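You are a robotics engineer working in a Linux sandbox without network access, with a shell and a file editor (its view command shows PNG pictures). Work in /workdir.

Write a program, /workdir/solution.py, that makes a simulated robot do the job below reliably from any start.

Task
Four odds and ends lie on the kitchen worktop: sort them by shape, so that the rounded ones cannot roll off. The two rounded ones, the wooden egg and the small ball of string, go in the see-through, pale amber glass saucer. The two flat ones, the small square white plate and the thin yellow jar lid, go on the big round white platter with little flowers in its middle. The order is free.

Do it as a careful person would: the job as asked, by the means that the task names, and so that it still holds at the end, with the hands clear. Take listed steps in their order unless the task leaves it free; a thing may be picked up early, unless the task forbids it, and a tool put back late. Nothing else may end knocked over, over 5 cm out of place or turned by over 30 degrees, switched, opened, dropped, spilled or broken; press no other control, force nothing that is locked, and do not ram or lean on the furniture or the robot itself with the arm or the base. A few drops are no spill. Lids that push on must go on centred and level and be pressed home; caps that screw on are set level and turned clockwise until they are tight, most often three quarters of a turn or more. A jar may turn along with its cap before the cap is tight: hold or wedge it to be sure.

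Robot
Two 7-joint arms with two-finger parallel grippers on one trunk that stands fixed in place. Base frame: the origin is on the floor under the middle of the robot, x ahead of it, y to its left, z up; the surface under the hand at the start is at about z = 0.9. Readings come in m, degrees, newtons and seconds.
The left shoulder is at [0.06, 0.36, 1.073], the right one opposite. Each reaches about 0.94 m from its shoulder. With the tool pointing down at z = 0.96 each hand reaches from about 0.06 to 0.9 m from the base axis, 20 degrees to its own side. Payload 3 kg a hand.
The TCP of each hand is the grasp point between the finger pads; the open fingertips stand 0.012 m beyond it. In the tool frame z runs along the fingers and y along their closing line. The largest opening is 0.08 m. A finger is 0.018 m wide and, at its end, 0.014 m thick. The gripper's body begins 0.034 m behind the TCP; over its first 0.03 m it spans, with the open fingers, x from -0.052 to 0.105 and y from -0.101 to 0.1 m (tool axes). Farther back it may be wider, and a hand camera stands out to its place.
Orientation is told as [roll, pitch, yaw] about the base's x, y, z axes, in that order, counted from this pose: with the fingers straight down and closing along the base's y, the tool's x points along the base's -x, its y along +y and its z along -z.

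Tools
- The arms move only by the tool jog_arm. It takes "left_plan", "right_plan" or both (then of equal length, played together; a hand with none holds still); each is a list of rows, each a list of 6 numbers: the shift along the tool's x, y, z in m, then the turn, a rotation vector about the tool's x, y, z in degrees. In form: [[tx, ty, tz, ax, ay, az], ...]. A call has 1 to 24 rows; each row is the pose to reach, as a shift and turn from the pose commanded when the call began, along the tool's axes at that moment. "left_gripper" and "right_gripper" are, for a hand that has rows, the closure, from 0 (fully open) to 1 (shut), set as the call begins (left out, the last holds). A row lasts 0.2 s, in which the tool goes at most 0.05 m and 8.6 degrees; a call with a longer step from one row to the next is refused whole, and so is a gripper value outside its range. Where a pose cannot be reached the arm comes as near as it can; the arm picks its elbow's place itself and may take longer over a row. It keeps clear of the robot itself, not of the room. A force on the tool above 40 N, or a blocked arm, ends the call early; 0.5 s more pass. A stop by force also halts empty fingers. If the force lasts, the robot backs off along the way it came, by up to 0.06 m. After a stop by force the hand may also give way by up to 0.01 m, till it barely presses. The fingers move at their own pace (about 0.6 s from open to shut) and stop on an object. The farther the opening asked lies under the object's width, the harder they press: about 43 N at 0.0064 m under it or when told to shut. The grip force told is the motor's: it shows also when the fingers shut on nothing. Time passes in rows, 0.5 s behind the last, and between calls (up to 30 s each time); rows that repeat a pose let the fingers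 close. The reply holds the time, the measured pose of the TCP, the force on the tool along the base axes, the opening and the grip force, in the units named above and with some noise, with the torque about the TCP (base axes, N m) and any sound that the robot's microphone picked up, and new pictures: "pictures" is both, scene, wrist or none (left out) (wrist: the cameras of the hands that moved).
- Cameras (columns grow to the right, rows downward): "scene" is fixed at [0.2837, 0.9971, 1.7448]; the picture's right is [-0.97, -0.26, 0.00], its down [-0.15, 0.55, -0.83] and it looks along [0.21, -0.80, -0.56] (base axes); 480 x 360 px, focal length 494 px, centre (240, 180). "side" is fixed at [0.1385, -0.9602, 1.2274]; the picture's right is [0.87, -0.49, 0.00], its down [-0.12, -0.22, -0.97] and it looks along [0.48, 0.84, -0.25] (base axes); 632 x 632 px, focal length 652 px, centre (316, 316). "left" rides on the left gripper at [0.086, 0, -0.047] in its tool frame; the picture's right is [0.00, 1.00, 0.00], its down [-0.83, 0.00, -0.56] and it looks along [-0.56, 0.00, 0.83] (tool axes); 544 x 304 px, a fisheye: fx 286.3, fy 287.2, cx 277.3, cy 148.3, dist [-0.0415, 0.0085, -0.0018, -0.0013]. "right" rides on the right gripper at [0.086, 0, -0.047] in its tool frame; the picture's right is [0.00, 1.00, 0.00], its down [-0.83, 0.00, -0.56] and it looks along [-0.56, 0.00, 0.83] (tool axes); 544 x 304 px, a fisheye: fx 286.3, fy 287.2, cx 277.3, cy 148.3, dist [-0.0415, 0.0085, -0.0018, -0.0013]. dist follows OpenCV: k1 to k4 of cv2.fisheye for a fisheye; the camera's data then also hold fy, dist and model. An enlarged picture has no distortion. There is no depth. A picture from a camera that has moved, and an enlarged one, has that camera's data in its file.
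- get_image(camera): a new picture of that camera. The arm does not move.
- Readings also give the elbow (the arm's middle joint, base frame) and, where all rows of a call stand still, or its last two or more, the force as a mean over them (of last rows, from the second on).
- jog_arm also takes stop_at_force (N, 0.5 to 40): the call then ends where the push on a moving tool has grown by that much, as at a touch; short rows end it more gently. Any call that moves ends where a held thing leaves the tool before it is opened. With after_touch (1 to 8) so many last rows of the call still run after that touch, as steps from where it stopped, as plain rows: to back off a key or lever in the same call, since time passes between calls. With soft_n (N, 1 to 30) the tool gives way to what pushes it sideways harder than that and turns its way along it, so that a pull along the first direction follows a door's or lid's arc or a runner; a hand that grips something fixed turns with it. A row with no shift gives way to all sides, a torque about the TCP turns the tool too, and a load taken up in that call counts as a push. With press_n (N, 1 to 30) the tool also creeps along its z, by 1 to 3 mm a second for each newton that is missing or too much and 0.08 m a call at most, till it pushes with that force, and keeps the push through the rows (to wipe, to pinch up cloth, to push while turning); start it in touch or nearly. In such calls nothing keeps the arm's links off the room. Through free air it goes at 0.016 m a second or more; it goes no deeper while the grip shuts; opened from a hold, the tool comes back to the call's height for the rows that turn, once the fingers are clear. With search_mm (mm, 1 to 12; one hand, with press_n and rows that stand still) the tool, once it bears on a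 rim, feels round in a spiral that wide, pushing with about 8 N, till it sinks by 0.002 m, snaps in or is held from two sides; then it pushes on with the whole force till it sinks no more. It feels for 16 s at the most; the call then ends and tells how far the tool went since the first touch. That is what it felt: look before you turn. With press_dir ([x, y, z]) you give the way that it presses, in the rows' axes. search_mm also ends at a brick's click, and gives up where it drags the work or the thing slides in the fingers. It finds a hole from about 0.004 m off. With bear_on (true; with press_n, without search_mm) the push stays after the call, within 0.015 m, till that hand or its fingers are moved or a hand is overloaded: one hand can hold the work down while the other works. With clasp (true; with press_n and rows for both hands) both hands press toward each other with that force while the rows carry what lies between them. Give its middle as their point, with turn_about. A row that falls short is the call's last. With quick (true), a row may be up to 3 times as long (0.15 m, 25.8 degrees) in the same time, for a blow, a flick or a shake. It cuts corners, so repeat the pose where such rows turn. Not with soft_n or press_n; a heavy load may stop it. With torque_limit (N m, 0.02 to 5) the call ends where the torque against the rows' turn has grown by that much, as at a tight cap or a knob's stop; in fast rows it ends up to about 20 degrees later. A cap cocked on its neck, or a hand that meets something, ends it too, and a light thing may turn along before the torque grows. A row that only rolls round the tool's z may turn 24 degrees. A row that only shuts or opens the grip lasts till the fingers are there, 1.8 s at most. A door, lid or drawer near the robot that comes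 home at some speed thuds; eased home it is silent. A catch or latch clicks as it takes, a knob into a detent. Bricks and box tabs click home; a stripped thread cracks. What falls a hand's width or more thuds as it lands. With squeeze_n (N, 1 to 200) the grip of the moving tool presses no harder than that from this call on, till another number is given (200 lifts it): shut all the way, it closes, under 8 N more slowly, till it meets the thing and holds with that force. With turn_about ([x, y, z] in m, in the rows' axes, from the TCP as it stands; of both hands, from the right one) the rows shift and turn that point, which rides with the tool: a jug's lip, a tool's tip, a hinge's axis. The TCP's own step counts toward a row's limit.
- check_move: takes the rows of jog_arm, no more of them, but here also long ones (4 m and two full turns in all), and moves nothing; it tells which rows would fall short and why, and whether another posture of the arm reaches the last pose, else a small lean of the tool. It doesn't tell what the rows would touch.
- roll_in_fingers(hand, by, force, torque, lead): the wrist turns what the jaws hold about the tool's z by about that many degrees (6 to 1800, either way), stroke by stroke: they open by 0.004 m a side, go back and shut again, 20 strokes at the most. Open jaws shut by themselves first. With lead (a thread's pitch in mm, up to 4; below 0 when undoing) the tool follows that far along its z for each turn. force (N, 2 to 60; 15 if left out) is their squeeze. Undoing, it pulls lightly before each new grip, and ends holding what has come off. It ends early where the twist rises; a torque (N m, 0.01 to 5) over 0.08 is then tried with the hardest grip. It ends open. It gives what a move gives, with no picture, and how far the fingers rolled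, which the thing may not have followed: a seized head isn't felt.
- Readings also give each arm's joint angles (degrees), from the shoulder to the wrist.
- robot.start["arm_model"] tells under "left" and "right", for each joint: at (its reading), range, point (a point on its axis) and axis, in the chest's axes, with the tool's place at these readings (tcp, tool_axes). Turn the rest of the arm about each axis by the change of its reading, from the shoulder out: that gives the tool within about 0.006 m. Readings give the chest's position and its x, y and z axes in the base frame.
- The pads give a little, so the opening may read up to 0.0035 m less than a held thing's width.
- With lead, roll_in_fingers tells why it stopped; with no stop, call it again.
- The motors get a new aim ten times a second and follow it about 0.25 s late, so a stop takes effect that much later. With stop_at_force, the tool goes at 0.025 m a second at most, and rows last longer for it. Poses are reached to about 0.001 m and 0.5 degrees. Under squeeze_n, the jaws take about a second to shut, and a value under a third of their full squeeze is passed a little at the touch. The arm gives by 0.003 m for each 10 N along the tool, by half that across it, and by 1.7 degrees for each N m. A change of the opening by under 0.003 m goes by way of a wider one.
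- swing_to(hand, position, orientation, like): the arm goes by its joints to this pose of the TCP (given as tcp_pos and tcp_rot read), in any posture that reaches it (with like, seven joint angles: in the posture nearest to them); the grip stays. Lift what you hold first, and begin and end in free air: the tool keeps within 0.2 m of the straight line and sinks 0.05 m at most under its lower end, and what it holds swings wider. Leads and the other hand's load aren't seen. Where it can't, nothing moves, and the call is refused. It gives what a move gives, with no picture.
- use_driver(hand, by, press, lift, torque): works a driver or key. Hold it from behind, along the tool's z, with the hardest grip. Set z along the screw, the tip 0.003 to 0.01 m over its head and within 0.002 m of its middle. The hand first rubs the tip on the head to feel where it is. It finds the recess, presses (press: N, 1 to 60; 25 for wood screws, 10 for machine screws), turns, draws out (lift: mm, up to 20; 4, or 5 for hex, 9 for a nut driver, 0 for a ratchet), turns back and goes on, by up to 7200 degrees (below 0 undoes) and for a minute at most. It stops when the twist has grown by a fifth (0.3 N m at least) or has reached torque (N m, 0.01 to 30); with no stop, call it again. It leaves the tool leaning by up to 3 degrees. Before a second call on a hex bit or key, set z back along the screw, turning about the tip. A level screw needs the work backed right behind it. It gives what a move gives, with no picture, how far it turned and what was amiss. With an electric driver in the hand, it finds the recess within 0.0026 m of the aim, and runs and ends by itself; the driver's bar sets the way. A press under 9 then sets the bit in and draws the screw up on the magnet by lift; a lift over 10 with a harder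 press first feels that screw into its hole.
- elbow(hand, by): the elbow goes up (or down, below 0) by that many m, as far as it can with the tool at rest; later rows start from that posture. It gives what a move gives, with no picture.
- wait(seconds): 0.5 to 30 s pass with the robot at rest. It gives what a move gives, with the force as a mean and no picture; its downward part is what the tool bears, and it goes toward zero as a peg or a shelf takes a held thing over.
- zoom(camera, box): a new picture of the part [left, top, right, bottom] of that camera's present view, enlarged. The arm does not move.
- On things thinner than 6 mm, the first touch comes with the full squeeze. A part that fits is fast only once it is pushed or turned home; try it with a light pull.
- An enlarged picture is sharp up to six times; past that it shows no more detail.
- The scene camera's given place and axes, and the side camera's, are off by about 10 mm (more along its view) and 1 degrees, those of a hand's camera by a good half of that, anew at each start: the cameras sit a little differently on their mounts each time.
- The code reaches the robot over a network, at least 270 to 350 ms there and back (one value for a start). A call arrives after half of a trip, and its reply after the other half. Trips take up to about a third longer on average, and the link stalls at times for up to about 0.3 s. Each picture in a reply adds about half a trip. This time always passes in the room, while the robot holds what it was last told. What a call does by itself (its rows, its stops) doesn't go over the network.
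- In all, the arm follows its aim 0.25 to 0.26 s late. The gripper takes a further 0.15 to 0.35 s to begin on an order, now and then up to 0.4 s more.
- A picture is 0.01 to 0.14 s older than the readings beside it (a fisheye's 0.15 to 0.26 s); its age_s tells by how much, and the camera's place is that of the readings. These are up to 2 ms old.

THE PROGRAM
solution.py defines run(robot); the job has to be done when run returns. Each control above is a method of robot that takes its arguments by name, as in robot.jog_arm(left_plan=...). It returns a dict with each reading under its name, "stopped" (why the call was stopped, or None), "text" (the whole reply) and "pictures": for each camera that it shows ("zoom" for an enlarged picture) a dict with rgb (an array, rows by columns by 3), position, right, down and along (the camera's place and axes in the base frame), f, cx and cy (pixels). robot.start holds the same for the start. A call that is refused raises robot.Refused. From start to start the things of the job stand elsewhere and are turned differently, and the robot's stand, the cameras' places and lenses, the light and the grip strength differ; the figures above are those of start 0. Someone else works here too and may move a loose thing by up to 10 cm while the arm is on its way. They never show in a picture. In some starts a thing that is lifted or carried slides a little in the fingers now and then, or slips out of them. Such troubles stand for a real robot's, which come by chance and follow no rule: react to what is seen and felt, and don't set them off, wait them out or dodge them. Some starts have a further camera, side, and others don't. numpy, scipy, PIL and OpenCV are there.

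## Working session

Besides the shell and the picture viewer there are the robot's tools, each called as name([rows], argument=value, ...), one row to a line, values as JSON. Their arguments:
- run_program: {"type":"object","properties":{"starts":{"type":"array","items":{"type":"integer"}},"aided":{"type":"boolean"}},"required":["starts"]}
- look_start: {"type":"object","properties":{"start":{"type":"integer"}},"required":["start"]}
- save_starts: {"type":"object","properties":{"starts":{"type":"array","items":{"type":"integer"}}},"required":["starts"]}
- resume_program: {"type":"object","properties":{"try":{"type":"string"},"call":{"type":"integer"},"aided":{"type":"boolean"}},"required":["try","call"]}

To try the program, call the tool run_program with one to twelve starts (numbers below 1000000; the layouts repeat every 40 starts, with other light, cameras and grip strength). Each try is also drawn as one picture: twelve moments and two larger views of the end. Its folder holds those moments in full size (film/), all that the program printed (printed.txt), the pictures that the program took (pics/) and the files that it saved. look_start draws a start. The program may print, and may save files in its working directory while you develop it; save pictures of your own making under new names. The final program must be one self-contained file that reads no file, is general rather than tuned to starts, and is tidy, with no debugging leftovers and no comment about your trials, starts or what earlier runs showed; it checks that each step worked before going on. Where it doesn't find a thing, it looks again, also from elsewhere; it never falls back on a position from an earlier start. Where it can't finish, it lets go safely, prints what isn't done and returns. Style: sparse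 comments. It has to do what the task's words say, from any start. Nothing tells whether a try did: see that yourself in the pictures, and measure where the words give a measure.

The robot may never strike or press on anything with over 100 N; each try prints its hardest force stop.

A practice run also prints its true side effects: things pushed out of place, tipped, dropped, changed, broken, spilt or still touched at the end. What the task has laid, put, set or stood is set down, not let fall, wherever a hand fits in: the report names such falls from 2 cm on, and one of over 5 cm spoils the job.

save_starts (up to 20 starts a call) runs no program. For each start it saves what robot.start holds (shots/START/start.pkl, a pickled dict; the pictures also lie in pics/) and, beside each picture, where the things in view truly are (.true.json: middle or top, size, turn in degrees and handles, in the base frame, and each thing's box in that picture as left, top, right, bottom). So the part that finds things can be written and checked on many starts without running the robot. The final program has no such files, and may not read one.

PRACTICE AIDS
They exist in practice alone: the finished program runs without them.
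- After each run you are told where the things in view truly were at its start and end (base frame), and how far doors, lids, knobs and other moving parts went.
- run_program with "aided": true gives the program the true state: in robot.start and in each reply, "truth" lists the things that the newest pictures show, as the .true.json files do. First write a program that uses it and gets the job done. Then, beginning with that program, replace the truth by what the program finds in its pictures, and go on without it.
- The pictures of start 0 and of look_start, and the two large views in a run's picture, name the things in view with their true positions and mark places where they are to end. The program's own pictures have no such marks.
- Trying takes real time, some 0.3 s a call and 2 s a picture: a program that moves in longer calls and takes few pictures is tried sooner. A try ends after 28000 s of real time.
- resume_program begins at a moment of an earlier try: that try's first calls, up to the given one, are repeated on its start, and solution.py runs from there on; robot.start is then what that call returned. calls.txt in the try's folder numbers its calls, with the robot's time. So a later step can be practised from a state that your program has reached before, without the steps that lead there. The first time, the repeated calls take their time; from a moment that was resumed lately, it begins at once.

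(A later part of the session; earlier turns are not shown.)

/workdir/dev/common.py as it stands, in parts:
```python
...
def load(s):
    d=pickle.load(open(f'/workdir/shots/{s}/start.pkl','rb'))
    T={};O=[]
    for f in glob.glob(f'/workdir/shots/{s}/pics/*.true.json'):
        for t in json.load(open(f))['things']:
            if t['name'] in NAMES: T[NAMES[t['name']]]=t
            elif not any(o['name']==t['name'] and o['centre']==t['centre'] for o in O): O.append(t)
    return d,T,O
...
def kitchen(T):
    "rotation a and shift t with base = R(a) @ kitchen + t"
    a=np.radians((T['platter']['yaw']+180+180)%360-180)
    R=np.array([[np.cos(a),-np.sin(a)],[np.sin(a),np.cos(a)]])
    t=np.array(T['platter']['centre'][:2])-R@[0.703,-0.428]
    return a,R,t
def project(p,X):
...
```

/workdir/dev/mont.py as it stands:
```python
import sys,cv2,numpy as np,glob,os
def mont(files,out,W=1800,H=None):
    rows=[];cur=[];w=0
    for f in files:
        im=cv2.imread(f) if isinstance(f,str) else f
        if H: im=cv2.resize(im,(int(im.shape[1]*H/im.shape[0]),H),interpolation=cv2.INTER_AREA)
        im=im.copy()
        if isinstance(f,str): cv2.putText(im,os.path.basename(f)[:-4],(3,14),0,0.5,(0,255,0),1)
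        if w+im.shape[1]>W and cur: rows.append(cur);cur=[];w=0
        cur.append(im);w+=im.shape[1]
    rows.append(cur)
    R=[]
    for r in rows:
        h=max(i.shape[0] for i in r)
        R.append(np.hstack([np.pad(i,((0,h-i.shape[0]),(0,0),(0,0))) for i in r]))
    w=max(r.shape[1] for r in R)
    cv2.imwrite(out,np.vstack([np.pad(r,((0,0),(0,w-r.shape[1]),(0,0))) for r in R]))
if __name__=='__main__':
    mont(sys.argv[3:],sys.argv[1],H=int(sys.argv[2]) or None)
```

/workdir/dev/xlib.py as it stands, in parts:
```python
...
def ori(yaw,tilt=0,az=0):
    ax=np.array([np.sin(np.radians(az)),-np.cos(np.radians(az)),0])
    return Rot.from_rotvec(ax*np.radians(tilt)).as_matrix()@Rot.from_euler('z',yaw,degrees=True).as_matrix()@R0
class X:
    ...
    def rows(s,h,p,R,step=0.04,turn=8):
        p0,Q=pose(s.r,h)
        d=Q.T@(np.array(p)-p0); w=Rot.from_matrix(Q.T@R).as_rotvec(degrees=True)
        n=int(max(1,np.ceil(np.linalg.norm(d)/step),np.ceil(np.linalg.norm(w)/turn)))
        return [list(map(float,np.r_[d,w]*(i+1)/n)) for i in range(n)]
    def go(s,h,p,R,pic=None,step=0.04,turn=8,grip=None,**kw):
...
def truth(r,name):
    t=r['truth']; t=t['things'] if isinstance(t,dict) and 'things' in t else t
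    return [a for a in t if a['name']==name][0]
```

View /workdir/view/a.png

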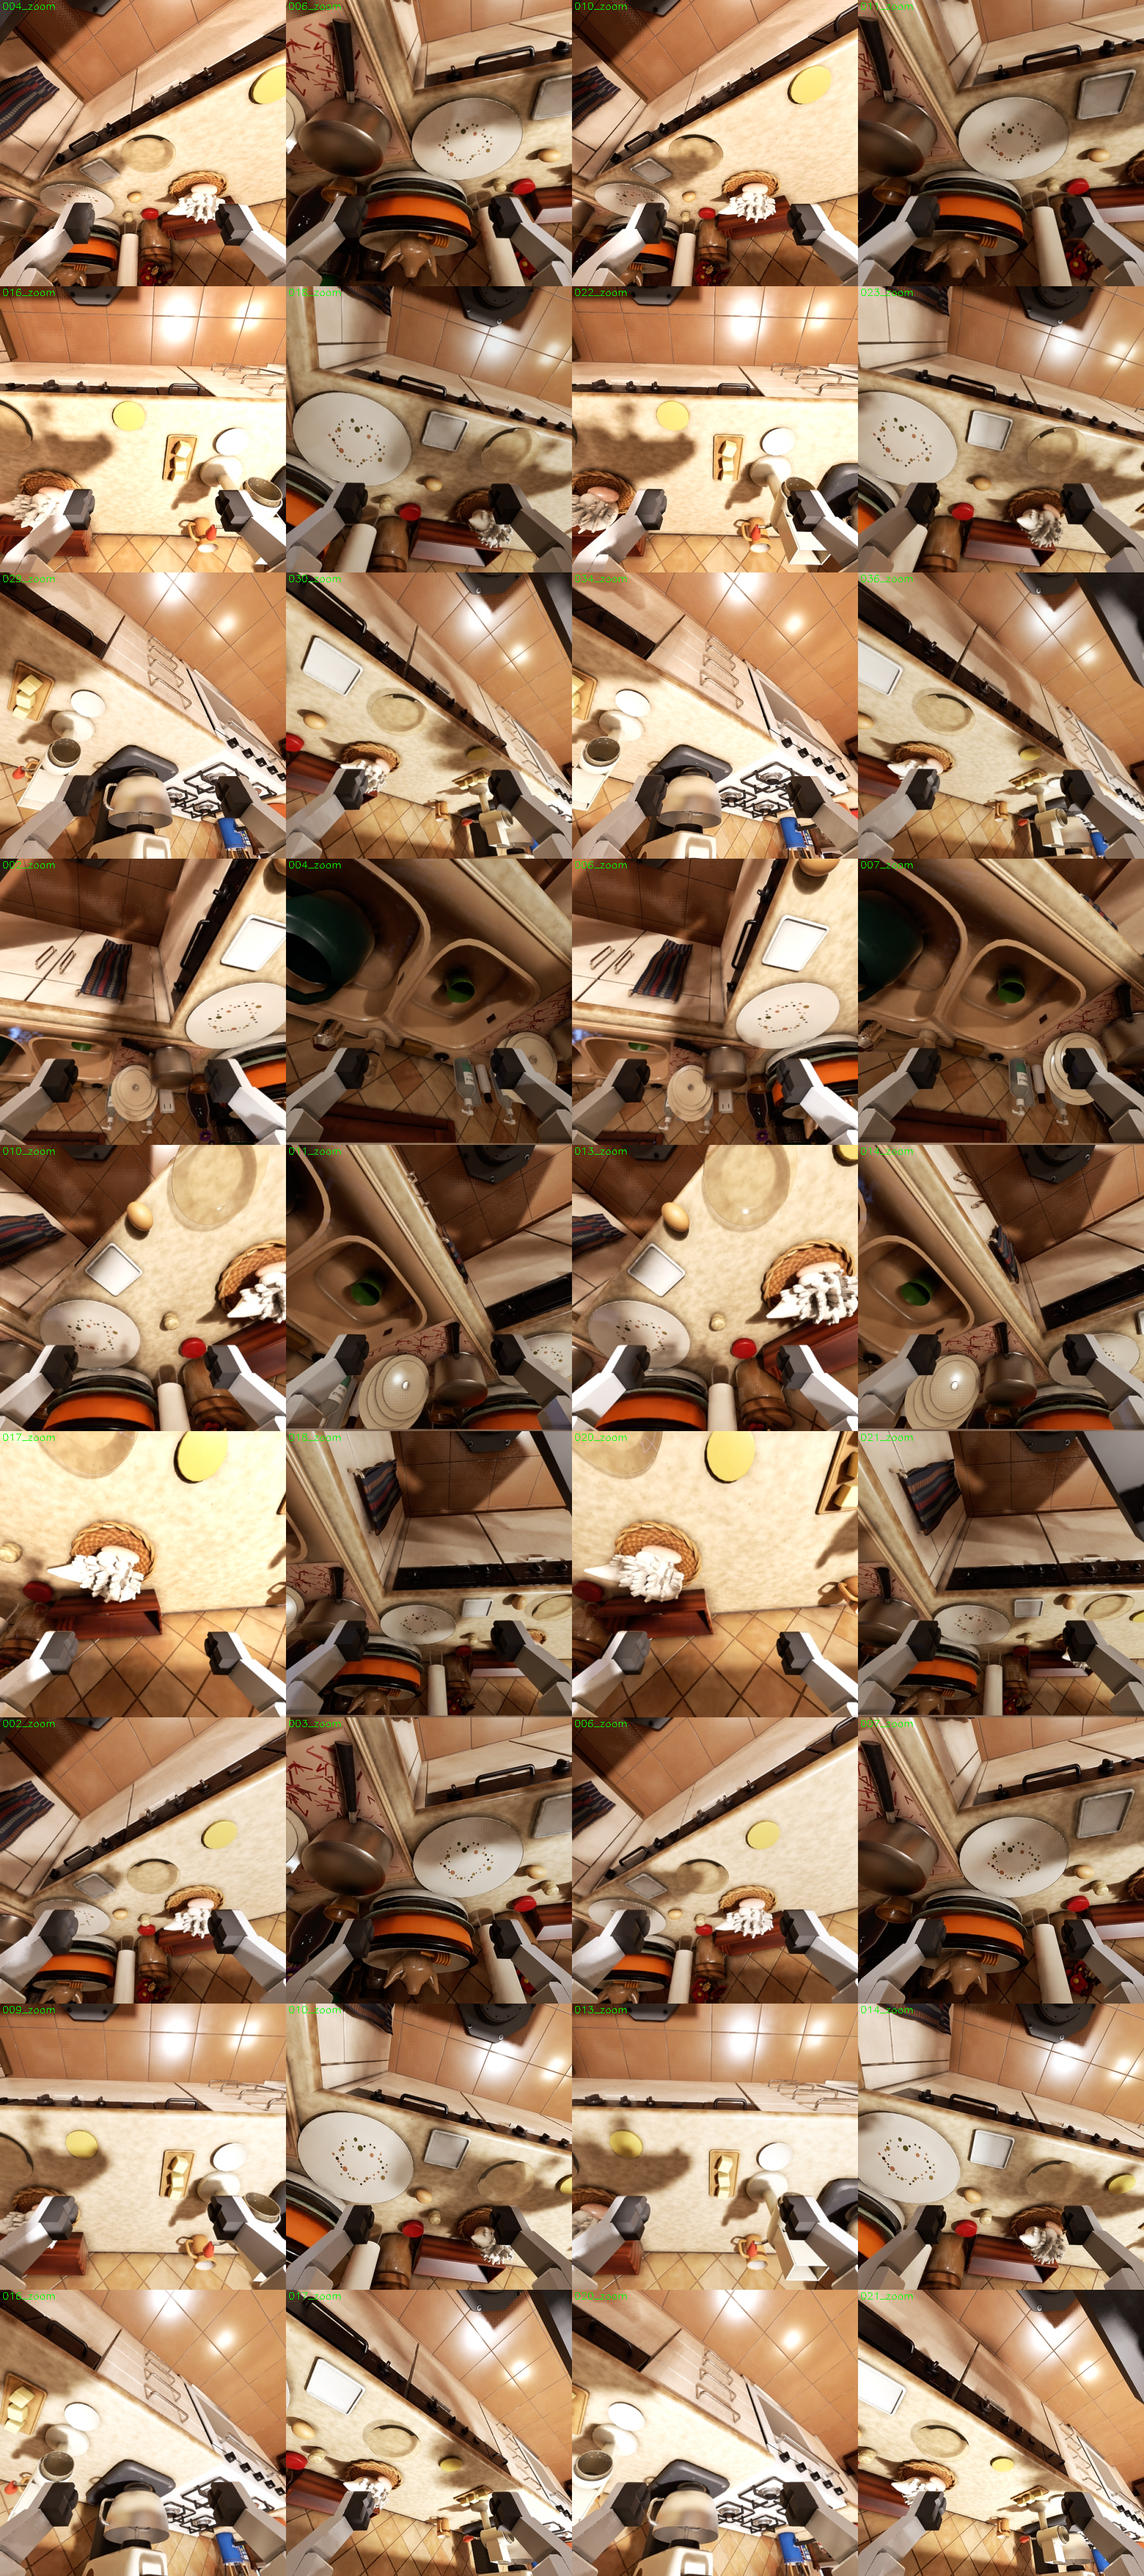

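```bash
cd /workdir; cat > dev/t_cal.py <<'E'
import sys,pickle,time,itertools,numpy as np,cv2
from scipy.spatial.transform import Rotation as Rot
from scipy.optimize import least_squares
def axes(p):
    u,_,v=np.linalg.svd(np.stack([p['right'],p['down'],p['along']],1)); return u@v
def feats(p):
    g=cv2.cvtColor(p['rgb'],cv2.COLOR_RGB2GRAY)
    g=cv2.createCLAHE(2.0,(4,4)).apply(g)
    k,d=cv2.SIFT_create(2500,contrastThreshold=0.015,enable_precise_upscale=True).detectAndCompute(g,None)
    uv=np.array([q.pt for q in k])
    return uv,d
def rays(p,uv,off): return np.c_[(uv[:,0]+off-p['cx'])/p['f'],(uv[:,1]+off-p['cy'])/p['f'],np.ones(len(uv))]
def calib(V,off=0.0,fs=False):
    F=[feats(p) for p in V]; rows=[]
    cnt=[]
    for i,j in itertools.combinations(range(len(V)),2):
        m=cv2.BFMatcher().knnMatch(F[i][1],F[j][1],k=2)
        m=np.array([(a.queryIdx,a.trainIdx) for a,b in m if a.distance<0.78*b.distance])
        if len(m)==0: continue
        a,b=F[i][0][m[:,0]],F[j][0][m[:,1]]
        ok=np.linalg.norm(a-b,axis=1)>4
        rows.append(np.c_[np.full(ok.sum(),i),np.full(ok.sum(),j),rays(V[i],a[ok],off),rays(V[j],b[ok],off)])
    M=np.vstack(rows); A=np.array([axes(p) for p in V]); P=np.array([p['position'] for p in V])
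    def geo(x,M):
        R=A@Rot.from_rotvec(x[3:6]).as_matrix(); C=P+A@x[:3]
        i,j=M[:,0].astype(int),M[:,1].astype(int)
        a=np.einsum('nij,nj->ni',R[i],M[:,2:5]); b=np.einsum('nij,nj->ni',R[j],M[:,5:8])
        la=np.linalg.norm(a,axis=1); a/=la[:,None]; b/=np.linalg.norm(b,axis=1)[:,None]
        t=C[j]-C[i]; n=np.cross(a,b)
        e=(n*t).sum(1)/np.sqrt((np.cross(t,a)**2).sum(1)+(np.cross(t,b)**2).sum(1))*290
        s=(np.cross(t,b)*n).sum(1)/(n*n).sum(1)
        return e,C[i]+a*s[:,None],s
    x=np.zeros(6)
    for gate,sc in((8,2),(2,0.5),(1,0.3)):
        e,X,s=geo(x,M); K=M[(abs(e)<gate)&(s>0.1)&(s<2)]
        r=least_squares(lambda x:np.r_[geo(x,K)[0],x[:3]/0.02,x[3:]/0.03],x,loss='cauchy',f_scale=sc,x_scale=0.01); x=r.x
    e,X,s=geo(x,K); z=X[:,2]; z=z[abs(z-0.9)<0.012]
    cov=np.linalg.inv(r.jac.T@r.jac)*np.mean(e**2)
    cross=(K[:,0]//2!=K[:,1]//2).sum()
    return x,f"n {len(K)} cross {cross} rms {e.std():.2f} dp {np.round(x[:3]*1000,1)} dr {np.round(np.degrees(x[3:]),2)} sd {np.round(np.sqrt(np.diag(cov))[:3]*1000,2)} z {np.median(z) if len(z) else 0:.4f} ({len(z)})"
if __name__=='__main__':
  for s in (0,1,39):
    L=pickle.load(open(f'runs/005_start{s}/log.pkl','rb'))
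    for h in('left','right'):
        V=[p for p in L if p['hand']==h]
        for off in (0,0.5):
            t=time.time(); print(s,h,off,calib(V,off)[1],round(time.time()-t,1))
E
python3 dev/t_cal.py
```

```text
0 left 0 n 1461 cross 384 rms 0.23 dp [-4.2 -0.7 -2.9] dr [ 0.25 -0.99 -0.01] sd [0.37 1.53 0.76] z 0.9021 (1036) 2.6
0 left 0.5 n 1461 cross 384 rms 0.23 dp [-4.7 -2.5 -2.5] dr [ 0.29 -1.01 -0.01] sd [0.37 1.53 0.76] z 0.9012 (1037) 2.6
0 right 0 n 1054 cross 256 rms 0.26 dp [ 0.2  2.2 -2.6] dr [-0.17  0.14 -0.37] sd [0.49 1.37 0.65] z 0.9026 (647) 2.5
0 right 0.5 n 1055 cross 256 rms 0.26 dp [-0.5  0.4 -2.2] dr [-0.11  0.13 -0.37] sd [0.49 1.36 0.65] z 0.9016 (654) 2.4
1 left 0 n 1929 cross 334 rms 0.25 dp [ 0.6 -0.2  3.1] dr [-0.28  0.02  0.05] sd [0.25 0.93 0.26] z 0.9019 (1498) 3.5
1 left 0.5 n 1928 cross 334 rms 0.25 dp [ 0.2 -0.7  3.2] dr [-0.16 -0.01  0.04] sd [0.25 0.93 0.26] z 0.9018 (1500) 3.5
1 right 0 n 901 cross 235 rms 0.30 dp [ 2.2  5.  -0.6] dr [ 0.03 -0.29 -0.02] sd [0.48 1.49 0.59] z 0.9016 (255) 2.1
1 right 0.5 n 902 cross 236 rms 0.30 dp [ 1.7  3.5 -0.2] dr [ 0.04 -0.32 -0.02] sd [0.48 1.45 0.59] z 0.9014 (265) 1.8
39 left 0 n 1933 cross 533 rms 0.24 dp [1.8 7.7 4.2] dr [ 0.2  -0.46  0.37] sd [0.31 1.28 0.55] z 0.9030 (1348) 2.9
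39 left 0.5 n 1934 cross 533 rms 0.24 dp [1.3 6.2 4.4] dr [ 0.25 -0.48  0.37] sd [0.31 1.29 0.55] z 0.9024 (1364) 2.9
39 right 0 n 934 cross 255 rms 0.26 dp [-0.3 -7.  -4.2] dr [-0.33 -0.35 -0.08] sd [0.45 1.3  0.56] z 0.8991 (614) 2.3
39 right 0.5 n 935 cross 255 rms 0.26 dp [-1.  -8.6 -3.9] dr [-0.28 -0.36 -0.08] sd [0.45 1.3  0.57] z 0.8984 (633) 2.2
```

```bash
cd /workdir; cat > dev/t_st.py <<'E'
import sys; sys.path.insert(0,'dev')
from t_cal import *
import mont
def stereo(a,b):
    t=b['C']-a['C']
    if t@a['R'][:,0]<0: a,b,t=b,a,-t
    base=np.linalg.norm(t); x=t/base; y=np.cross(a['R'][:,2],x); y/=np.linalg.norm(y); R=np.stack([x,y,np.cross(x,y)],1)
    f=a['f']; n=544; K=np.array([[f,0,271.5],[0,f,271.5],[0,0,1]])
    ims=[]
    for p in(a,b):
        Kp=np.array([[p['f'],0,p['cx']-.5],[0,p['f'],p['cy']-.5],[0,0,1]])
        H=K@R.T@p['R']@np.linalg.inv(Kp)
        g=np.log(p['rgb'].astype(np.float32)@np.float32([.25,.4,.35])+12)
        g=cv2.GaussianBlur(g,(0,0),0.7)-cv2.GaussianBlur(g,(0,0),4)
        g=g/(np.sqrt(cv2.GaussianBlur(g*g,(0,0),4))+0.012)
        g=cv2.warpPerspective(g,H,(n,n))
        ims.append(np.clip(128+50*g,0,255).astype(np.uint8))
    D=128
    sg=cv2.StereoSGBM_create(0,D,7,P1=8*49,P2=64*49,disp12MaxDiff=1,preFilterCap=40,uniquenessRatio=12,speckleWindowSize=120,speckleRange=1,mode=cv2.STEREO_SGBM_MODE_HH)
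    d=sg.compute(*[cv2.copyMakeBorder(i,0,0,D,0,cv2.BORDER_CONSTANT,value=128) for i in ims])[:,D:]/np.float32(16)
    v,u=np.mgrid[:n,:n].astype(np.float32)
    w=cv2.remap(ims[1].astype(np.float32)-128,u-d,v,cv2.INTER_LINEAR); l=ims[0].astype(np.float32)-128
    bl=lambda i:cv2.blur(i,(9,9))
    ncc=bl(w*l)/np.sqrt(bl(w*w)*bl(l*l)+1)
    ok=(d>15)&(ncc>0.6)
    z=f*base/np.maximum(d,1)
    X=np.dstack([(u-271.5)/f*z,(v-271.5)/f*z,z])@R.T+a['C']
    return X,ok,ims[0],a
def cmap(z,ok):
    im=cv2.applyColorMap(np.uint8(np.clip(np.sqrt(np.clip((z-0.88)/0.35,0,1)),0,1)*255),cv2.COLORMAP_TURBO); im[~ok]=0; return im
if __name__=='__main__':
  out=[];maps=[]
  for s in (0,1,39):
    L=pickle.load(open(f'runs/005_start{s}/log.pkl','rb'))
    H=np.zeros((220,360))
    for h in('left','right'):
        V=[p for p in L if p['hand']==h]; x=calib(V,0.5)[0]
        for p in V: A=axes(p); p['R']=A@Rot.from_rotvec(x[3:]).as_matrix(); p['C']=p['position']+A@x[:3]
        for i in(0,2,4):
            t=time.time(); X,ok,g,a=stereo(V[i],V[i+1]); 
            if s==0 and (h,i) in(('left',2),('right',0),('right',2)): out+= [a['rgb'][...,::-1],cmap(X[...,2],ok)]
            P=X[ok]; ij=np.floor((np.array([1.2,1.0])-P[:,:2])/0.005).astype(int); k=(ij>=0).all(1)&(ij<H.shape).all(1)&(P[:,2]<1.3)
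            np.maximum.at(H,tuple(ij[k].T),P[k,2])
    print(time.time()-t)
    maps.append(cv2.resize(cmap(H,H>0),None,fx=2.4,fy=2.4,interpolation=cv2.INTER_NEAREST))
  mont.mont([cv2.resize(o,(290,290)) for o in out]+maps[:2],'view/a.png',W=1760)
E
python3 dev/t_st.py
```

```text
0.5496406555175781
0.561007022857666
0.3748435974121094
```

View /workdir/view/a.png

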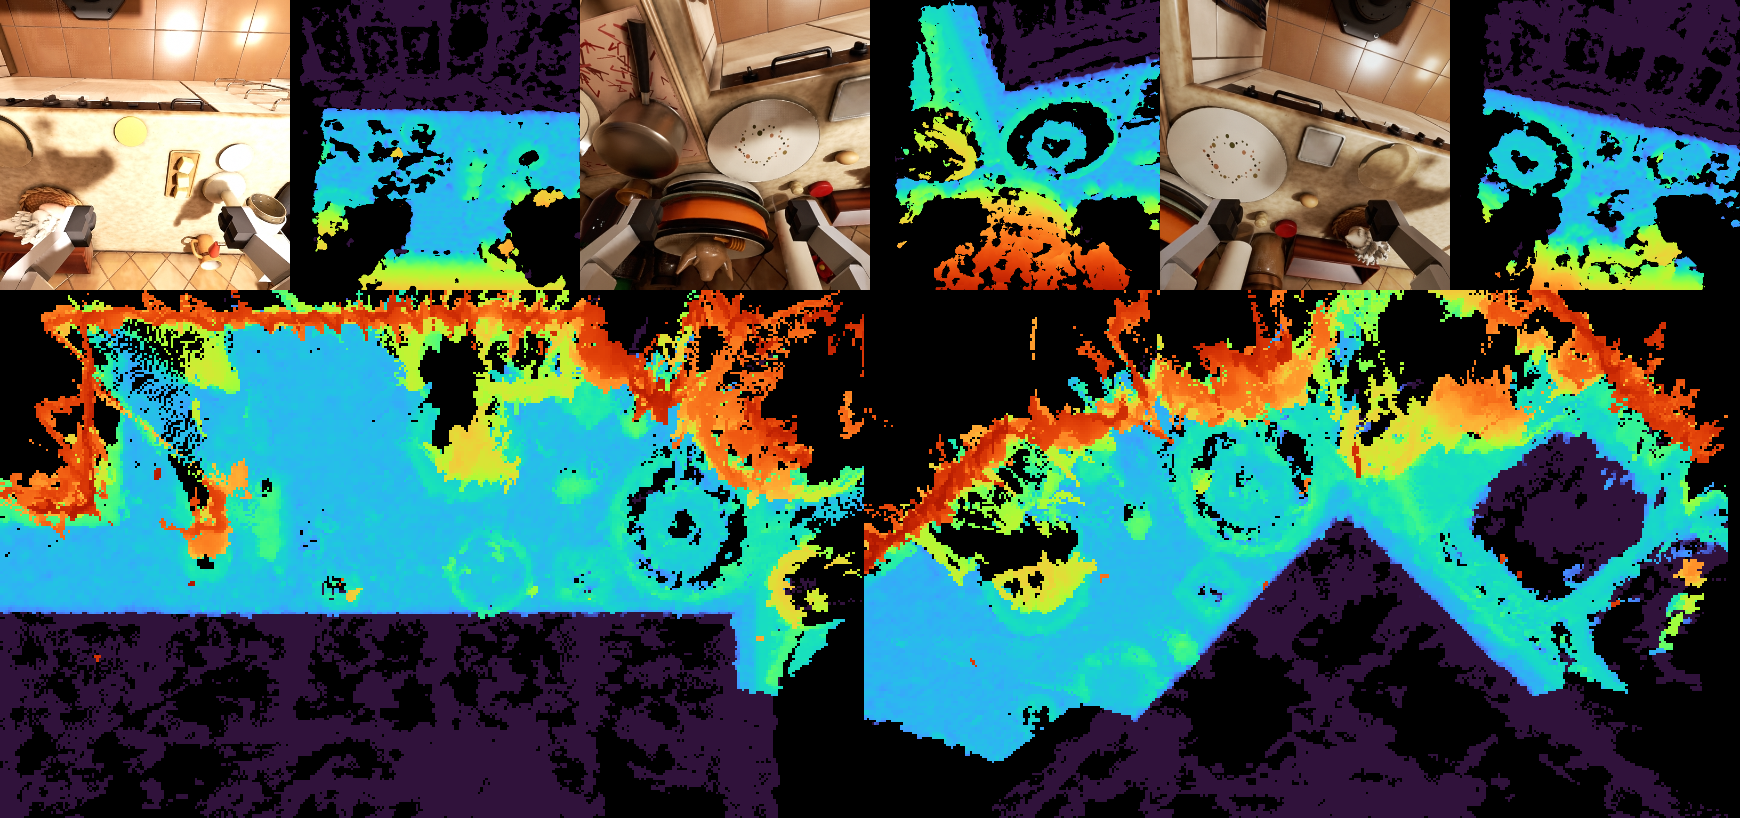

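```bash
cd /workdir; cat > dev/x4.py <<'E'
def run(robot):
    x=X(robot); h='right'
    T=lambda n:np.array(truth(robot.start,n)['centre'])
    sa=T('amber glass saucer'); pl=T('floral cake platter')
    import io,contextlib
    def probe(h,p,R,z0,z1,tag):
        with contextlib.redirect_stdout(io.StringIO()):
            x.go(h,[p[0],p[1],z0],R,grip=1); x.go(h,[p[0],p[1],z1],R,stop_at_force=2.5,step=0.004)
        print(tag,x.r[h+'_tcp_pos'],x.r[h+'_tcp_rot'],bool(x.r['stopped']))
        with contextlib.redirect_stdout(io.StringIO()): x.go(h,[p[0],p[1],z0],R)
    x.go(h,[sa[0],sa[1],1.0],ori(0),grip=1)
    for r in(0,0.02,0.03,0.04,0.05): probe(h,sa+[r,0,0],ori(0),0.945,0.905,f'saucer {r}')
    x.go(h,[0.6,-0.2,1.0],ori(0)); x.go(h,[pl[0],pl[1],1.0],ori(0))
    for r in(0,0.05,0.07,0.085,0.1,0.115): probe(h,pl+[-r,0,0],ori(0),0.945,0.905,f'platter {r}')
    x.go(h,[0.45,-0.35,1.1],ori(0))
    h='left'
    x.go(h,[0.72,0.22,1.05],ori(0),grip=1)
    for t in(0,20,28,36,44): probe(h,[0.77,0.2],ori(0,t),0.98,0.9,f'camera low {t}')
    x.go(h,[0.68,0.2,1.1],ori(0))
    for t in(30,45): probe(h,[0.68,0.21],ori(0,t,180),0.97,0.9,f'back {t}')
    x.go(h,[0.68,0.2,1.1],ori(0)); x.go(h,[0.68,0.2,1.1],ori(-90)); x.go(h,[0.7,0.2,1.1],ori(-175))
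    for t in(50,62): probe(h,[0.8,0.23],ori(-175,t,5),0.97,0.9,f'body low {t}')
    x.go(h,[0.6,0.2,1.1],ori(-175,0))
E
cat dev/xlib.py dev/x4.py > solution.py; python3 dev/mont.py view/a.png 500 shots/{0,3,38}/pics/000_side.png shots/{15,26,36}/pics/000_scene.png
```

```text
(no output)
```

run_program(starts=[0], aided=true)

```text
start 0: the program ran to its end; ended at 146 s after 70 calls; force stops 0; side effects: none; picture: runs/006_start0/film.png
truly, at the start (base frame, m): darning egg middle [0.78, -0.189, 0.92], turned 176.0 degrees; amber glass saucer middle [0.606, -0.021, 0.911], turned 14.0 degrees; small ball of kitchen string middle [0.911, -0.317, 0.921], turned -14.0 degrees; pulp tray middle [0.6, -0.21, 0.905], turned -180.0 degrees; floral cake platter middle [0.703, -0.428, 0.911], turned -180.0 degrees; spare jar lid middle [0.575, 0.299, 0.905], turned -11.0 degrees; upturned steel saucepan middle [0.52, -0.663, 0.962], turned 156.0 degrees; honey dipper middle [0.869, -0.555, 1.087], turned -140.0 degrees; cheese cube middle [0.66, 0.44, 0.919], turned 162.0 degrees; murex shell middle [0.858, 0.016, 0.963], turned -118.0 degrees; dishwasher programme dial middle [0.539, -0.429, 0.782], turned to 0.0 degrees (shut 0.0, open 210.0); cheese cube middle [0.71, 0.44, 0.919], turned -171.0 degrees; washing machine temperature dial middle [0.539, 0.139, 0.774], turned to -0.0 degrees (shut 0.0, open 210.0); washing machine spin dial middle [0.539, 0.214, 0.774], turned to -0.0 degrees (shut 0.0, open 90.0); small cheese board middle [0.71, 0.44, 0.904], turned -90.0 degrees; pottery dove middle [0.9, -0.62, 1.118], turned -138.0 degrees
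truly, at the end (base frame, m): darning egg middle [0.78, -0.189, 0.92], turned 176.0 degrees; amber glass saucer middle [0.607, -0.021, 0.911], turned 14.0 degrees; small ball of kitchen string middle [0.911, -0.317, 0.921], turned -14.0 degrees; pulp tray middle [0.6, -0.21, 0.905], turned -180.0 degrees; floral cake platter middle [0.703, -0.428, 0.911], turned 180.0 degrees; spare jar lid middle [0.575, 0.299, 0.905], turned -11.0 degrees; cheese cube middle [0.66, 0.44, 0.919], turned 162.0 degrees; cheese cube middle [0.71, 0.44, 0.919], turned -171.0 degrees; small cheese board middle [0.71, 0.44, 0.904], turned -90.0 degrees; washing machine spin dial middle [0.539, 0.214, 0.774], turned to -0.0 degrees (shut 0.0, open 90.0); dishwasher programme dial middle [0.539, -0.429, 0.782], turned to 0.0 degrees (shut 0.0, open 210.0); washing machine temperature dial middle [0.539, 0.139, 0.774], turned to -0.0 degrees (shut 0.0, open 210.0); cheese cube middle [0.76, 0.44, 0.919], turned 171.0 degrees; murex shell middle [0.858, 0.016, 0.963], turned -118.0 degrees; washing machine start button middle [0.544, 0.294, 0.772], slid to -0.0 (shut 0.0, open 0.004); upturned steel saucepan middle [0.52, -0.663, 0.962], turned 156.0 degrees
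truly, parts that move: dishwasher programme dial turns from 0 (shut) to 210 (open) degrees: 0 at the start, 0 to 0 on the way, 0 at the end; washing machine temperature dial turns from 0 (shut) to 210 (open) degrees: -0 at the start, -0 to -0 on the way, -0 at the end; washing machine spin dial turns from 0 (shut) to 90 (open) degrees: -0 at the start, -0 to -0 on the way, -0 at the end; washing machine programme dial turns from 0 (shut) to 210 (open) degrees: -0 at the start, -0 to -0 on the way, -0 at the end; dishwasher start button slides from 0 (shut) to 4 (open) mm: -0 at the start, -0 to -0 on the way, -0 at the end; dishwasher load dial turns from 0 (shut) to 90 (open) degrees: 0 at the start, 0 to 0 on the way, 0 at the end; washing machine start button slides from 0 (shut) to 4 (open) mm: -0 at the start, -0 to -0 on the way, -0 at the end; left tilt-out flap turns from 0 (shut) to 40 (open) degrees: -0 at the start, -0 to -0 on the way, -0 at the end
saucer 0 [0.6046, -0.0218, 0.9173] [0.1, 0.0, 0.0] True
saucer 0.02 [0.6258, -0.0211, 0.9173] [0.1, 0.0, 0.0] True
saucer 0.03 [0.6385, -0.0215, 0.9171] [0.1, 0.0, 0.0] True
saucer 0.04 [0.6454, -0.0201, 0.9172] [0.0, 0.0, 0.0] True
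saucer 0.05 [0.6562, -0.0205, 0.9233] [0.1, 0.0, 0.0] True
platter 0 [0.7025, -0.4287, 0.9181] [0.0, 0.0, -0.2] True
platter 0.05 [0.6522, -0.4288, 0.9183] [0.0, 0.0, -0.2] True
platter 0.07 [0.6329, -0.4283, 0.9183] [0.0, 0.0, -0.2] True
platter 0.085 [0.617, -0.4291, 0.9181] [0.0, 0.0, 0.3] True
platter 0.1 [0.6023, -0.4265, 0.9222] [0.0, 0.0, -0.2] True
platter 0.115 [0.5882, -0.427, 0.9266] [0.0, 0.1, -0.2] True
camera low 0 [0.7716, 0.2007, 0.9124] [-0.2, 0.0, 0.0] True
camera low 20 [0.768, 0.2006, 0.9145] [0.2, -19.8, -0.2] True
camera low 28 [0.7725, 0.2013, 0.9149] [-0.1, -27.8, -0.1] True
camera low 36 [0.7702, 0.2004, 0.9164] [0.2, -35.9, -0.1] True
camera low 44 [0.7707, 0.1998, 0.9311] [-0.4, -44.1, 0.2] True
back 30 [0.6796, 0.2115, 0.9153] [0.1, 29.9, 0.2] True
back 45 [0.6794, 0.2088, 0.9148] [0.0, 44.8, 0.1] True
body low 50 [0.8016, 0.2301, 0.9145] [-0.1, 50.1, -175.3] True
body low 62 [0.8, 0.23, 0.9244] [0.3, 61.7, -174.7] True
```

View /workdir/view/a.png

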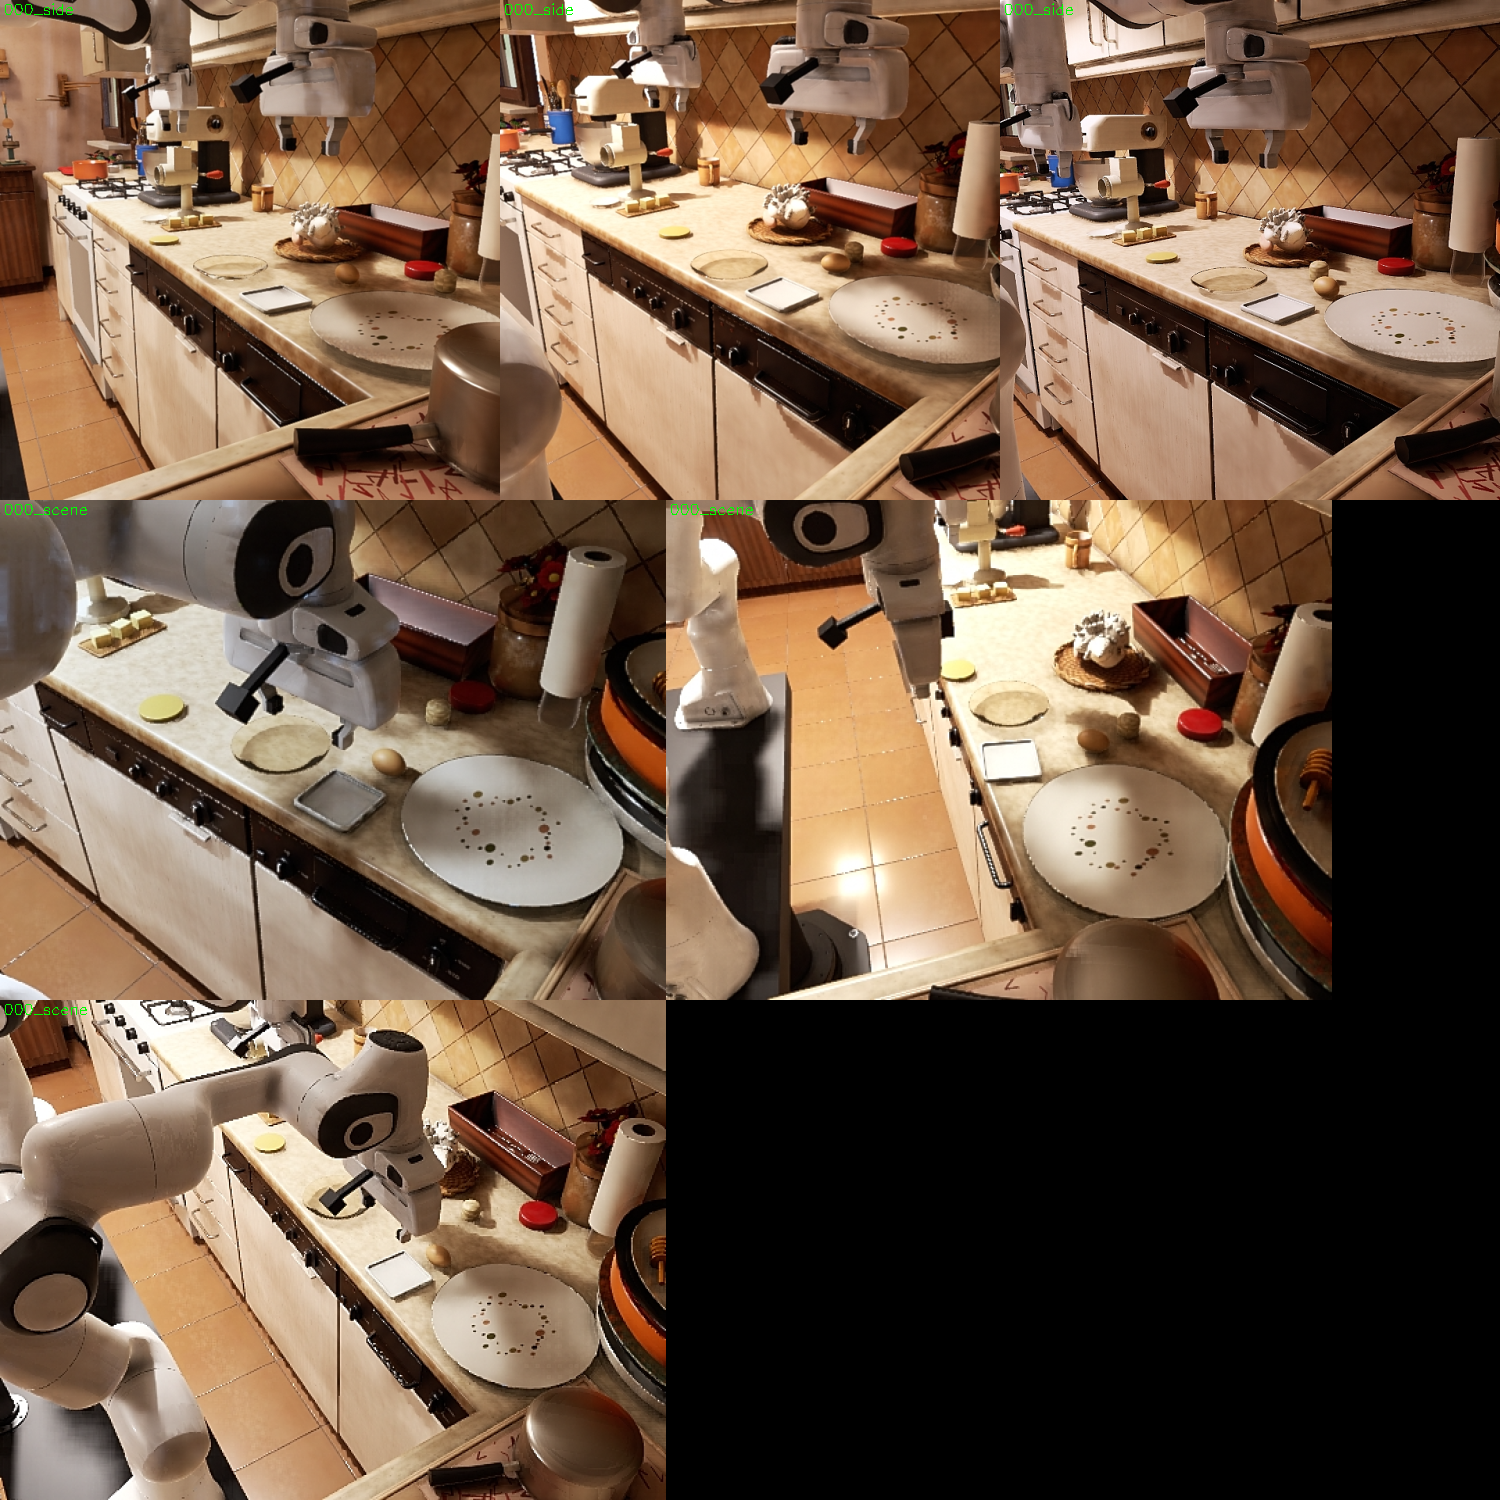

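```bash
cd /workdir; python3 -c "
import sys; sys.path.insert(0,'dev')
from common import *
import mont
out=[]
for s,c in[(38,'side'),(0,'side'),(2,'scene'),(0,'scene')]:
    d,T,O=load(s); a,R,t=kitchen(T); p=d['pictures'][c]; im=p['rgb'][...,::-1].copy()
    for (x,z,col) in[(0.8,1.35,(0,255,0)),(0.8,1.45,(255,255,0)),(0.9,1.35,(0,0,255))]:
        P=np.array([[*(R@[x,y]+t),z] for y in np.linspace(-0.5,0.6,40)])
        for u in project(p,P):
            if abs(u).max()<2000: cv2.circle(im,tuple(np.int32(u)),1,col,-1)
    out.append(im[:300])
mont.mont(out,'view/a.png',W=1300)
"
```

```text
(no output)
```

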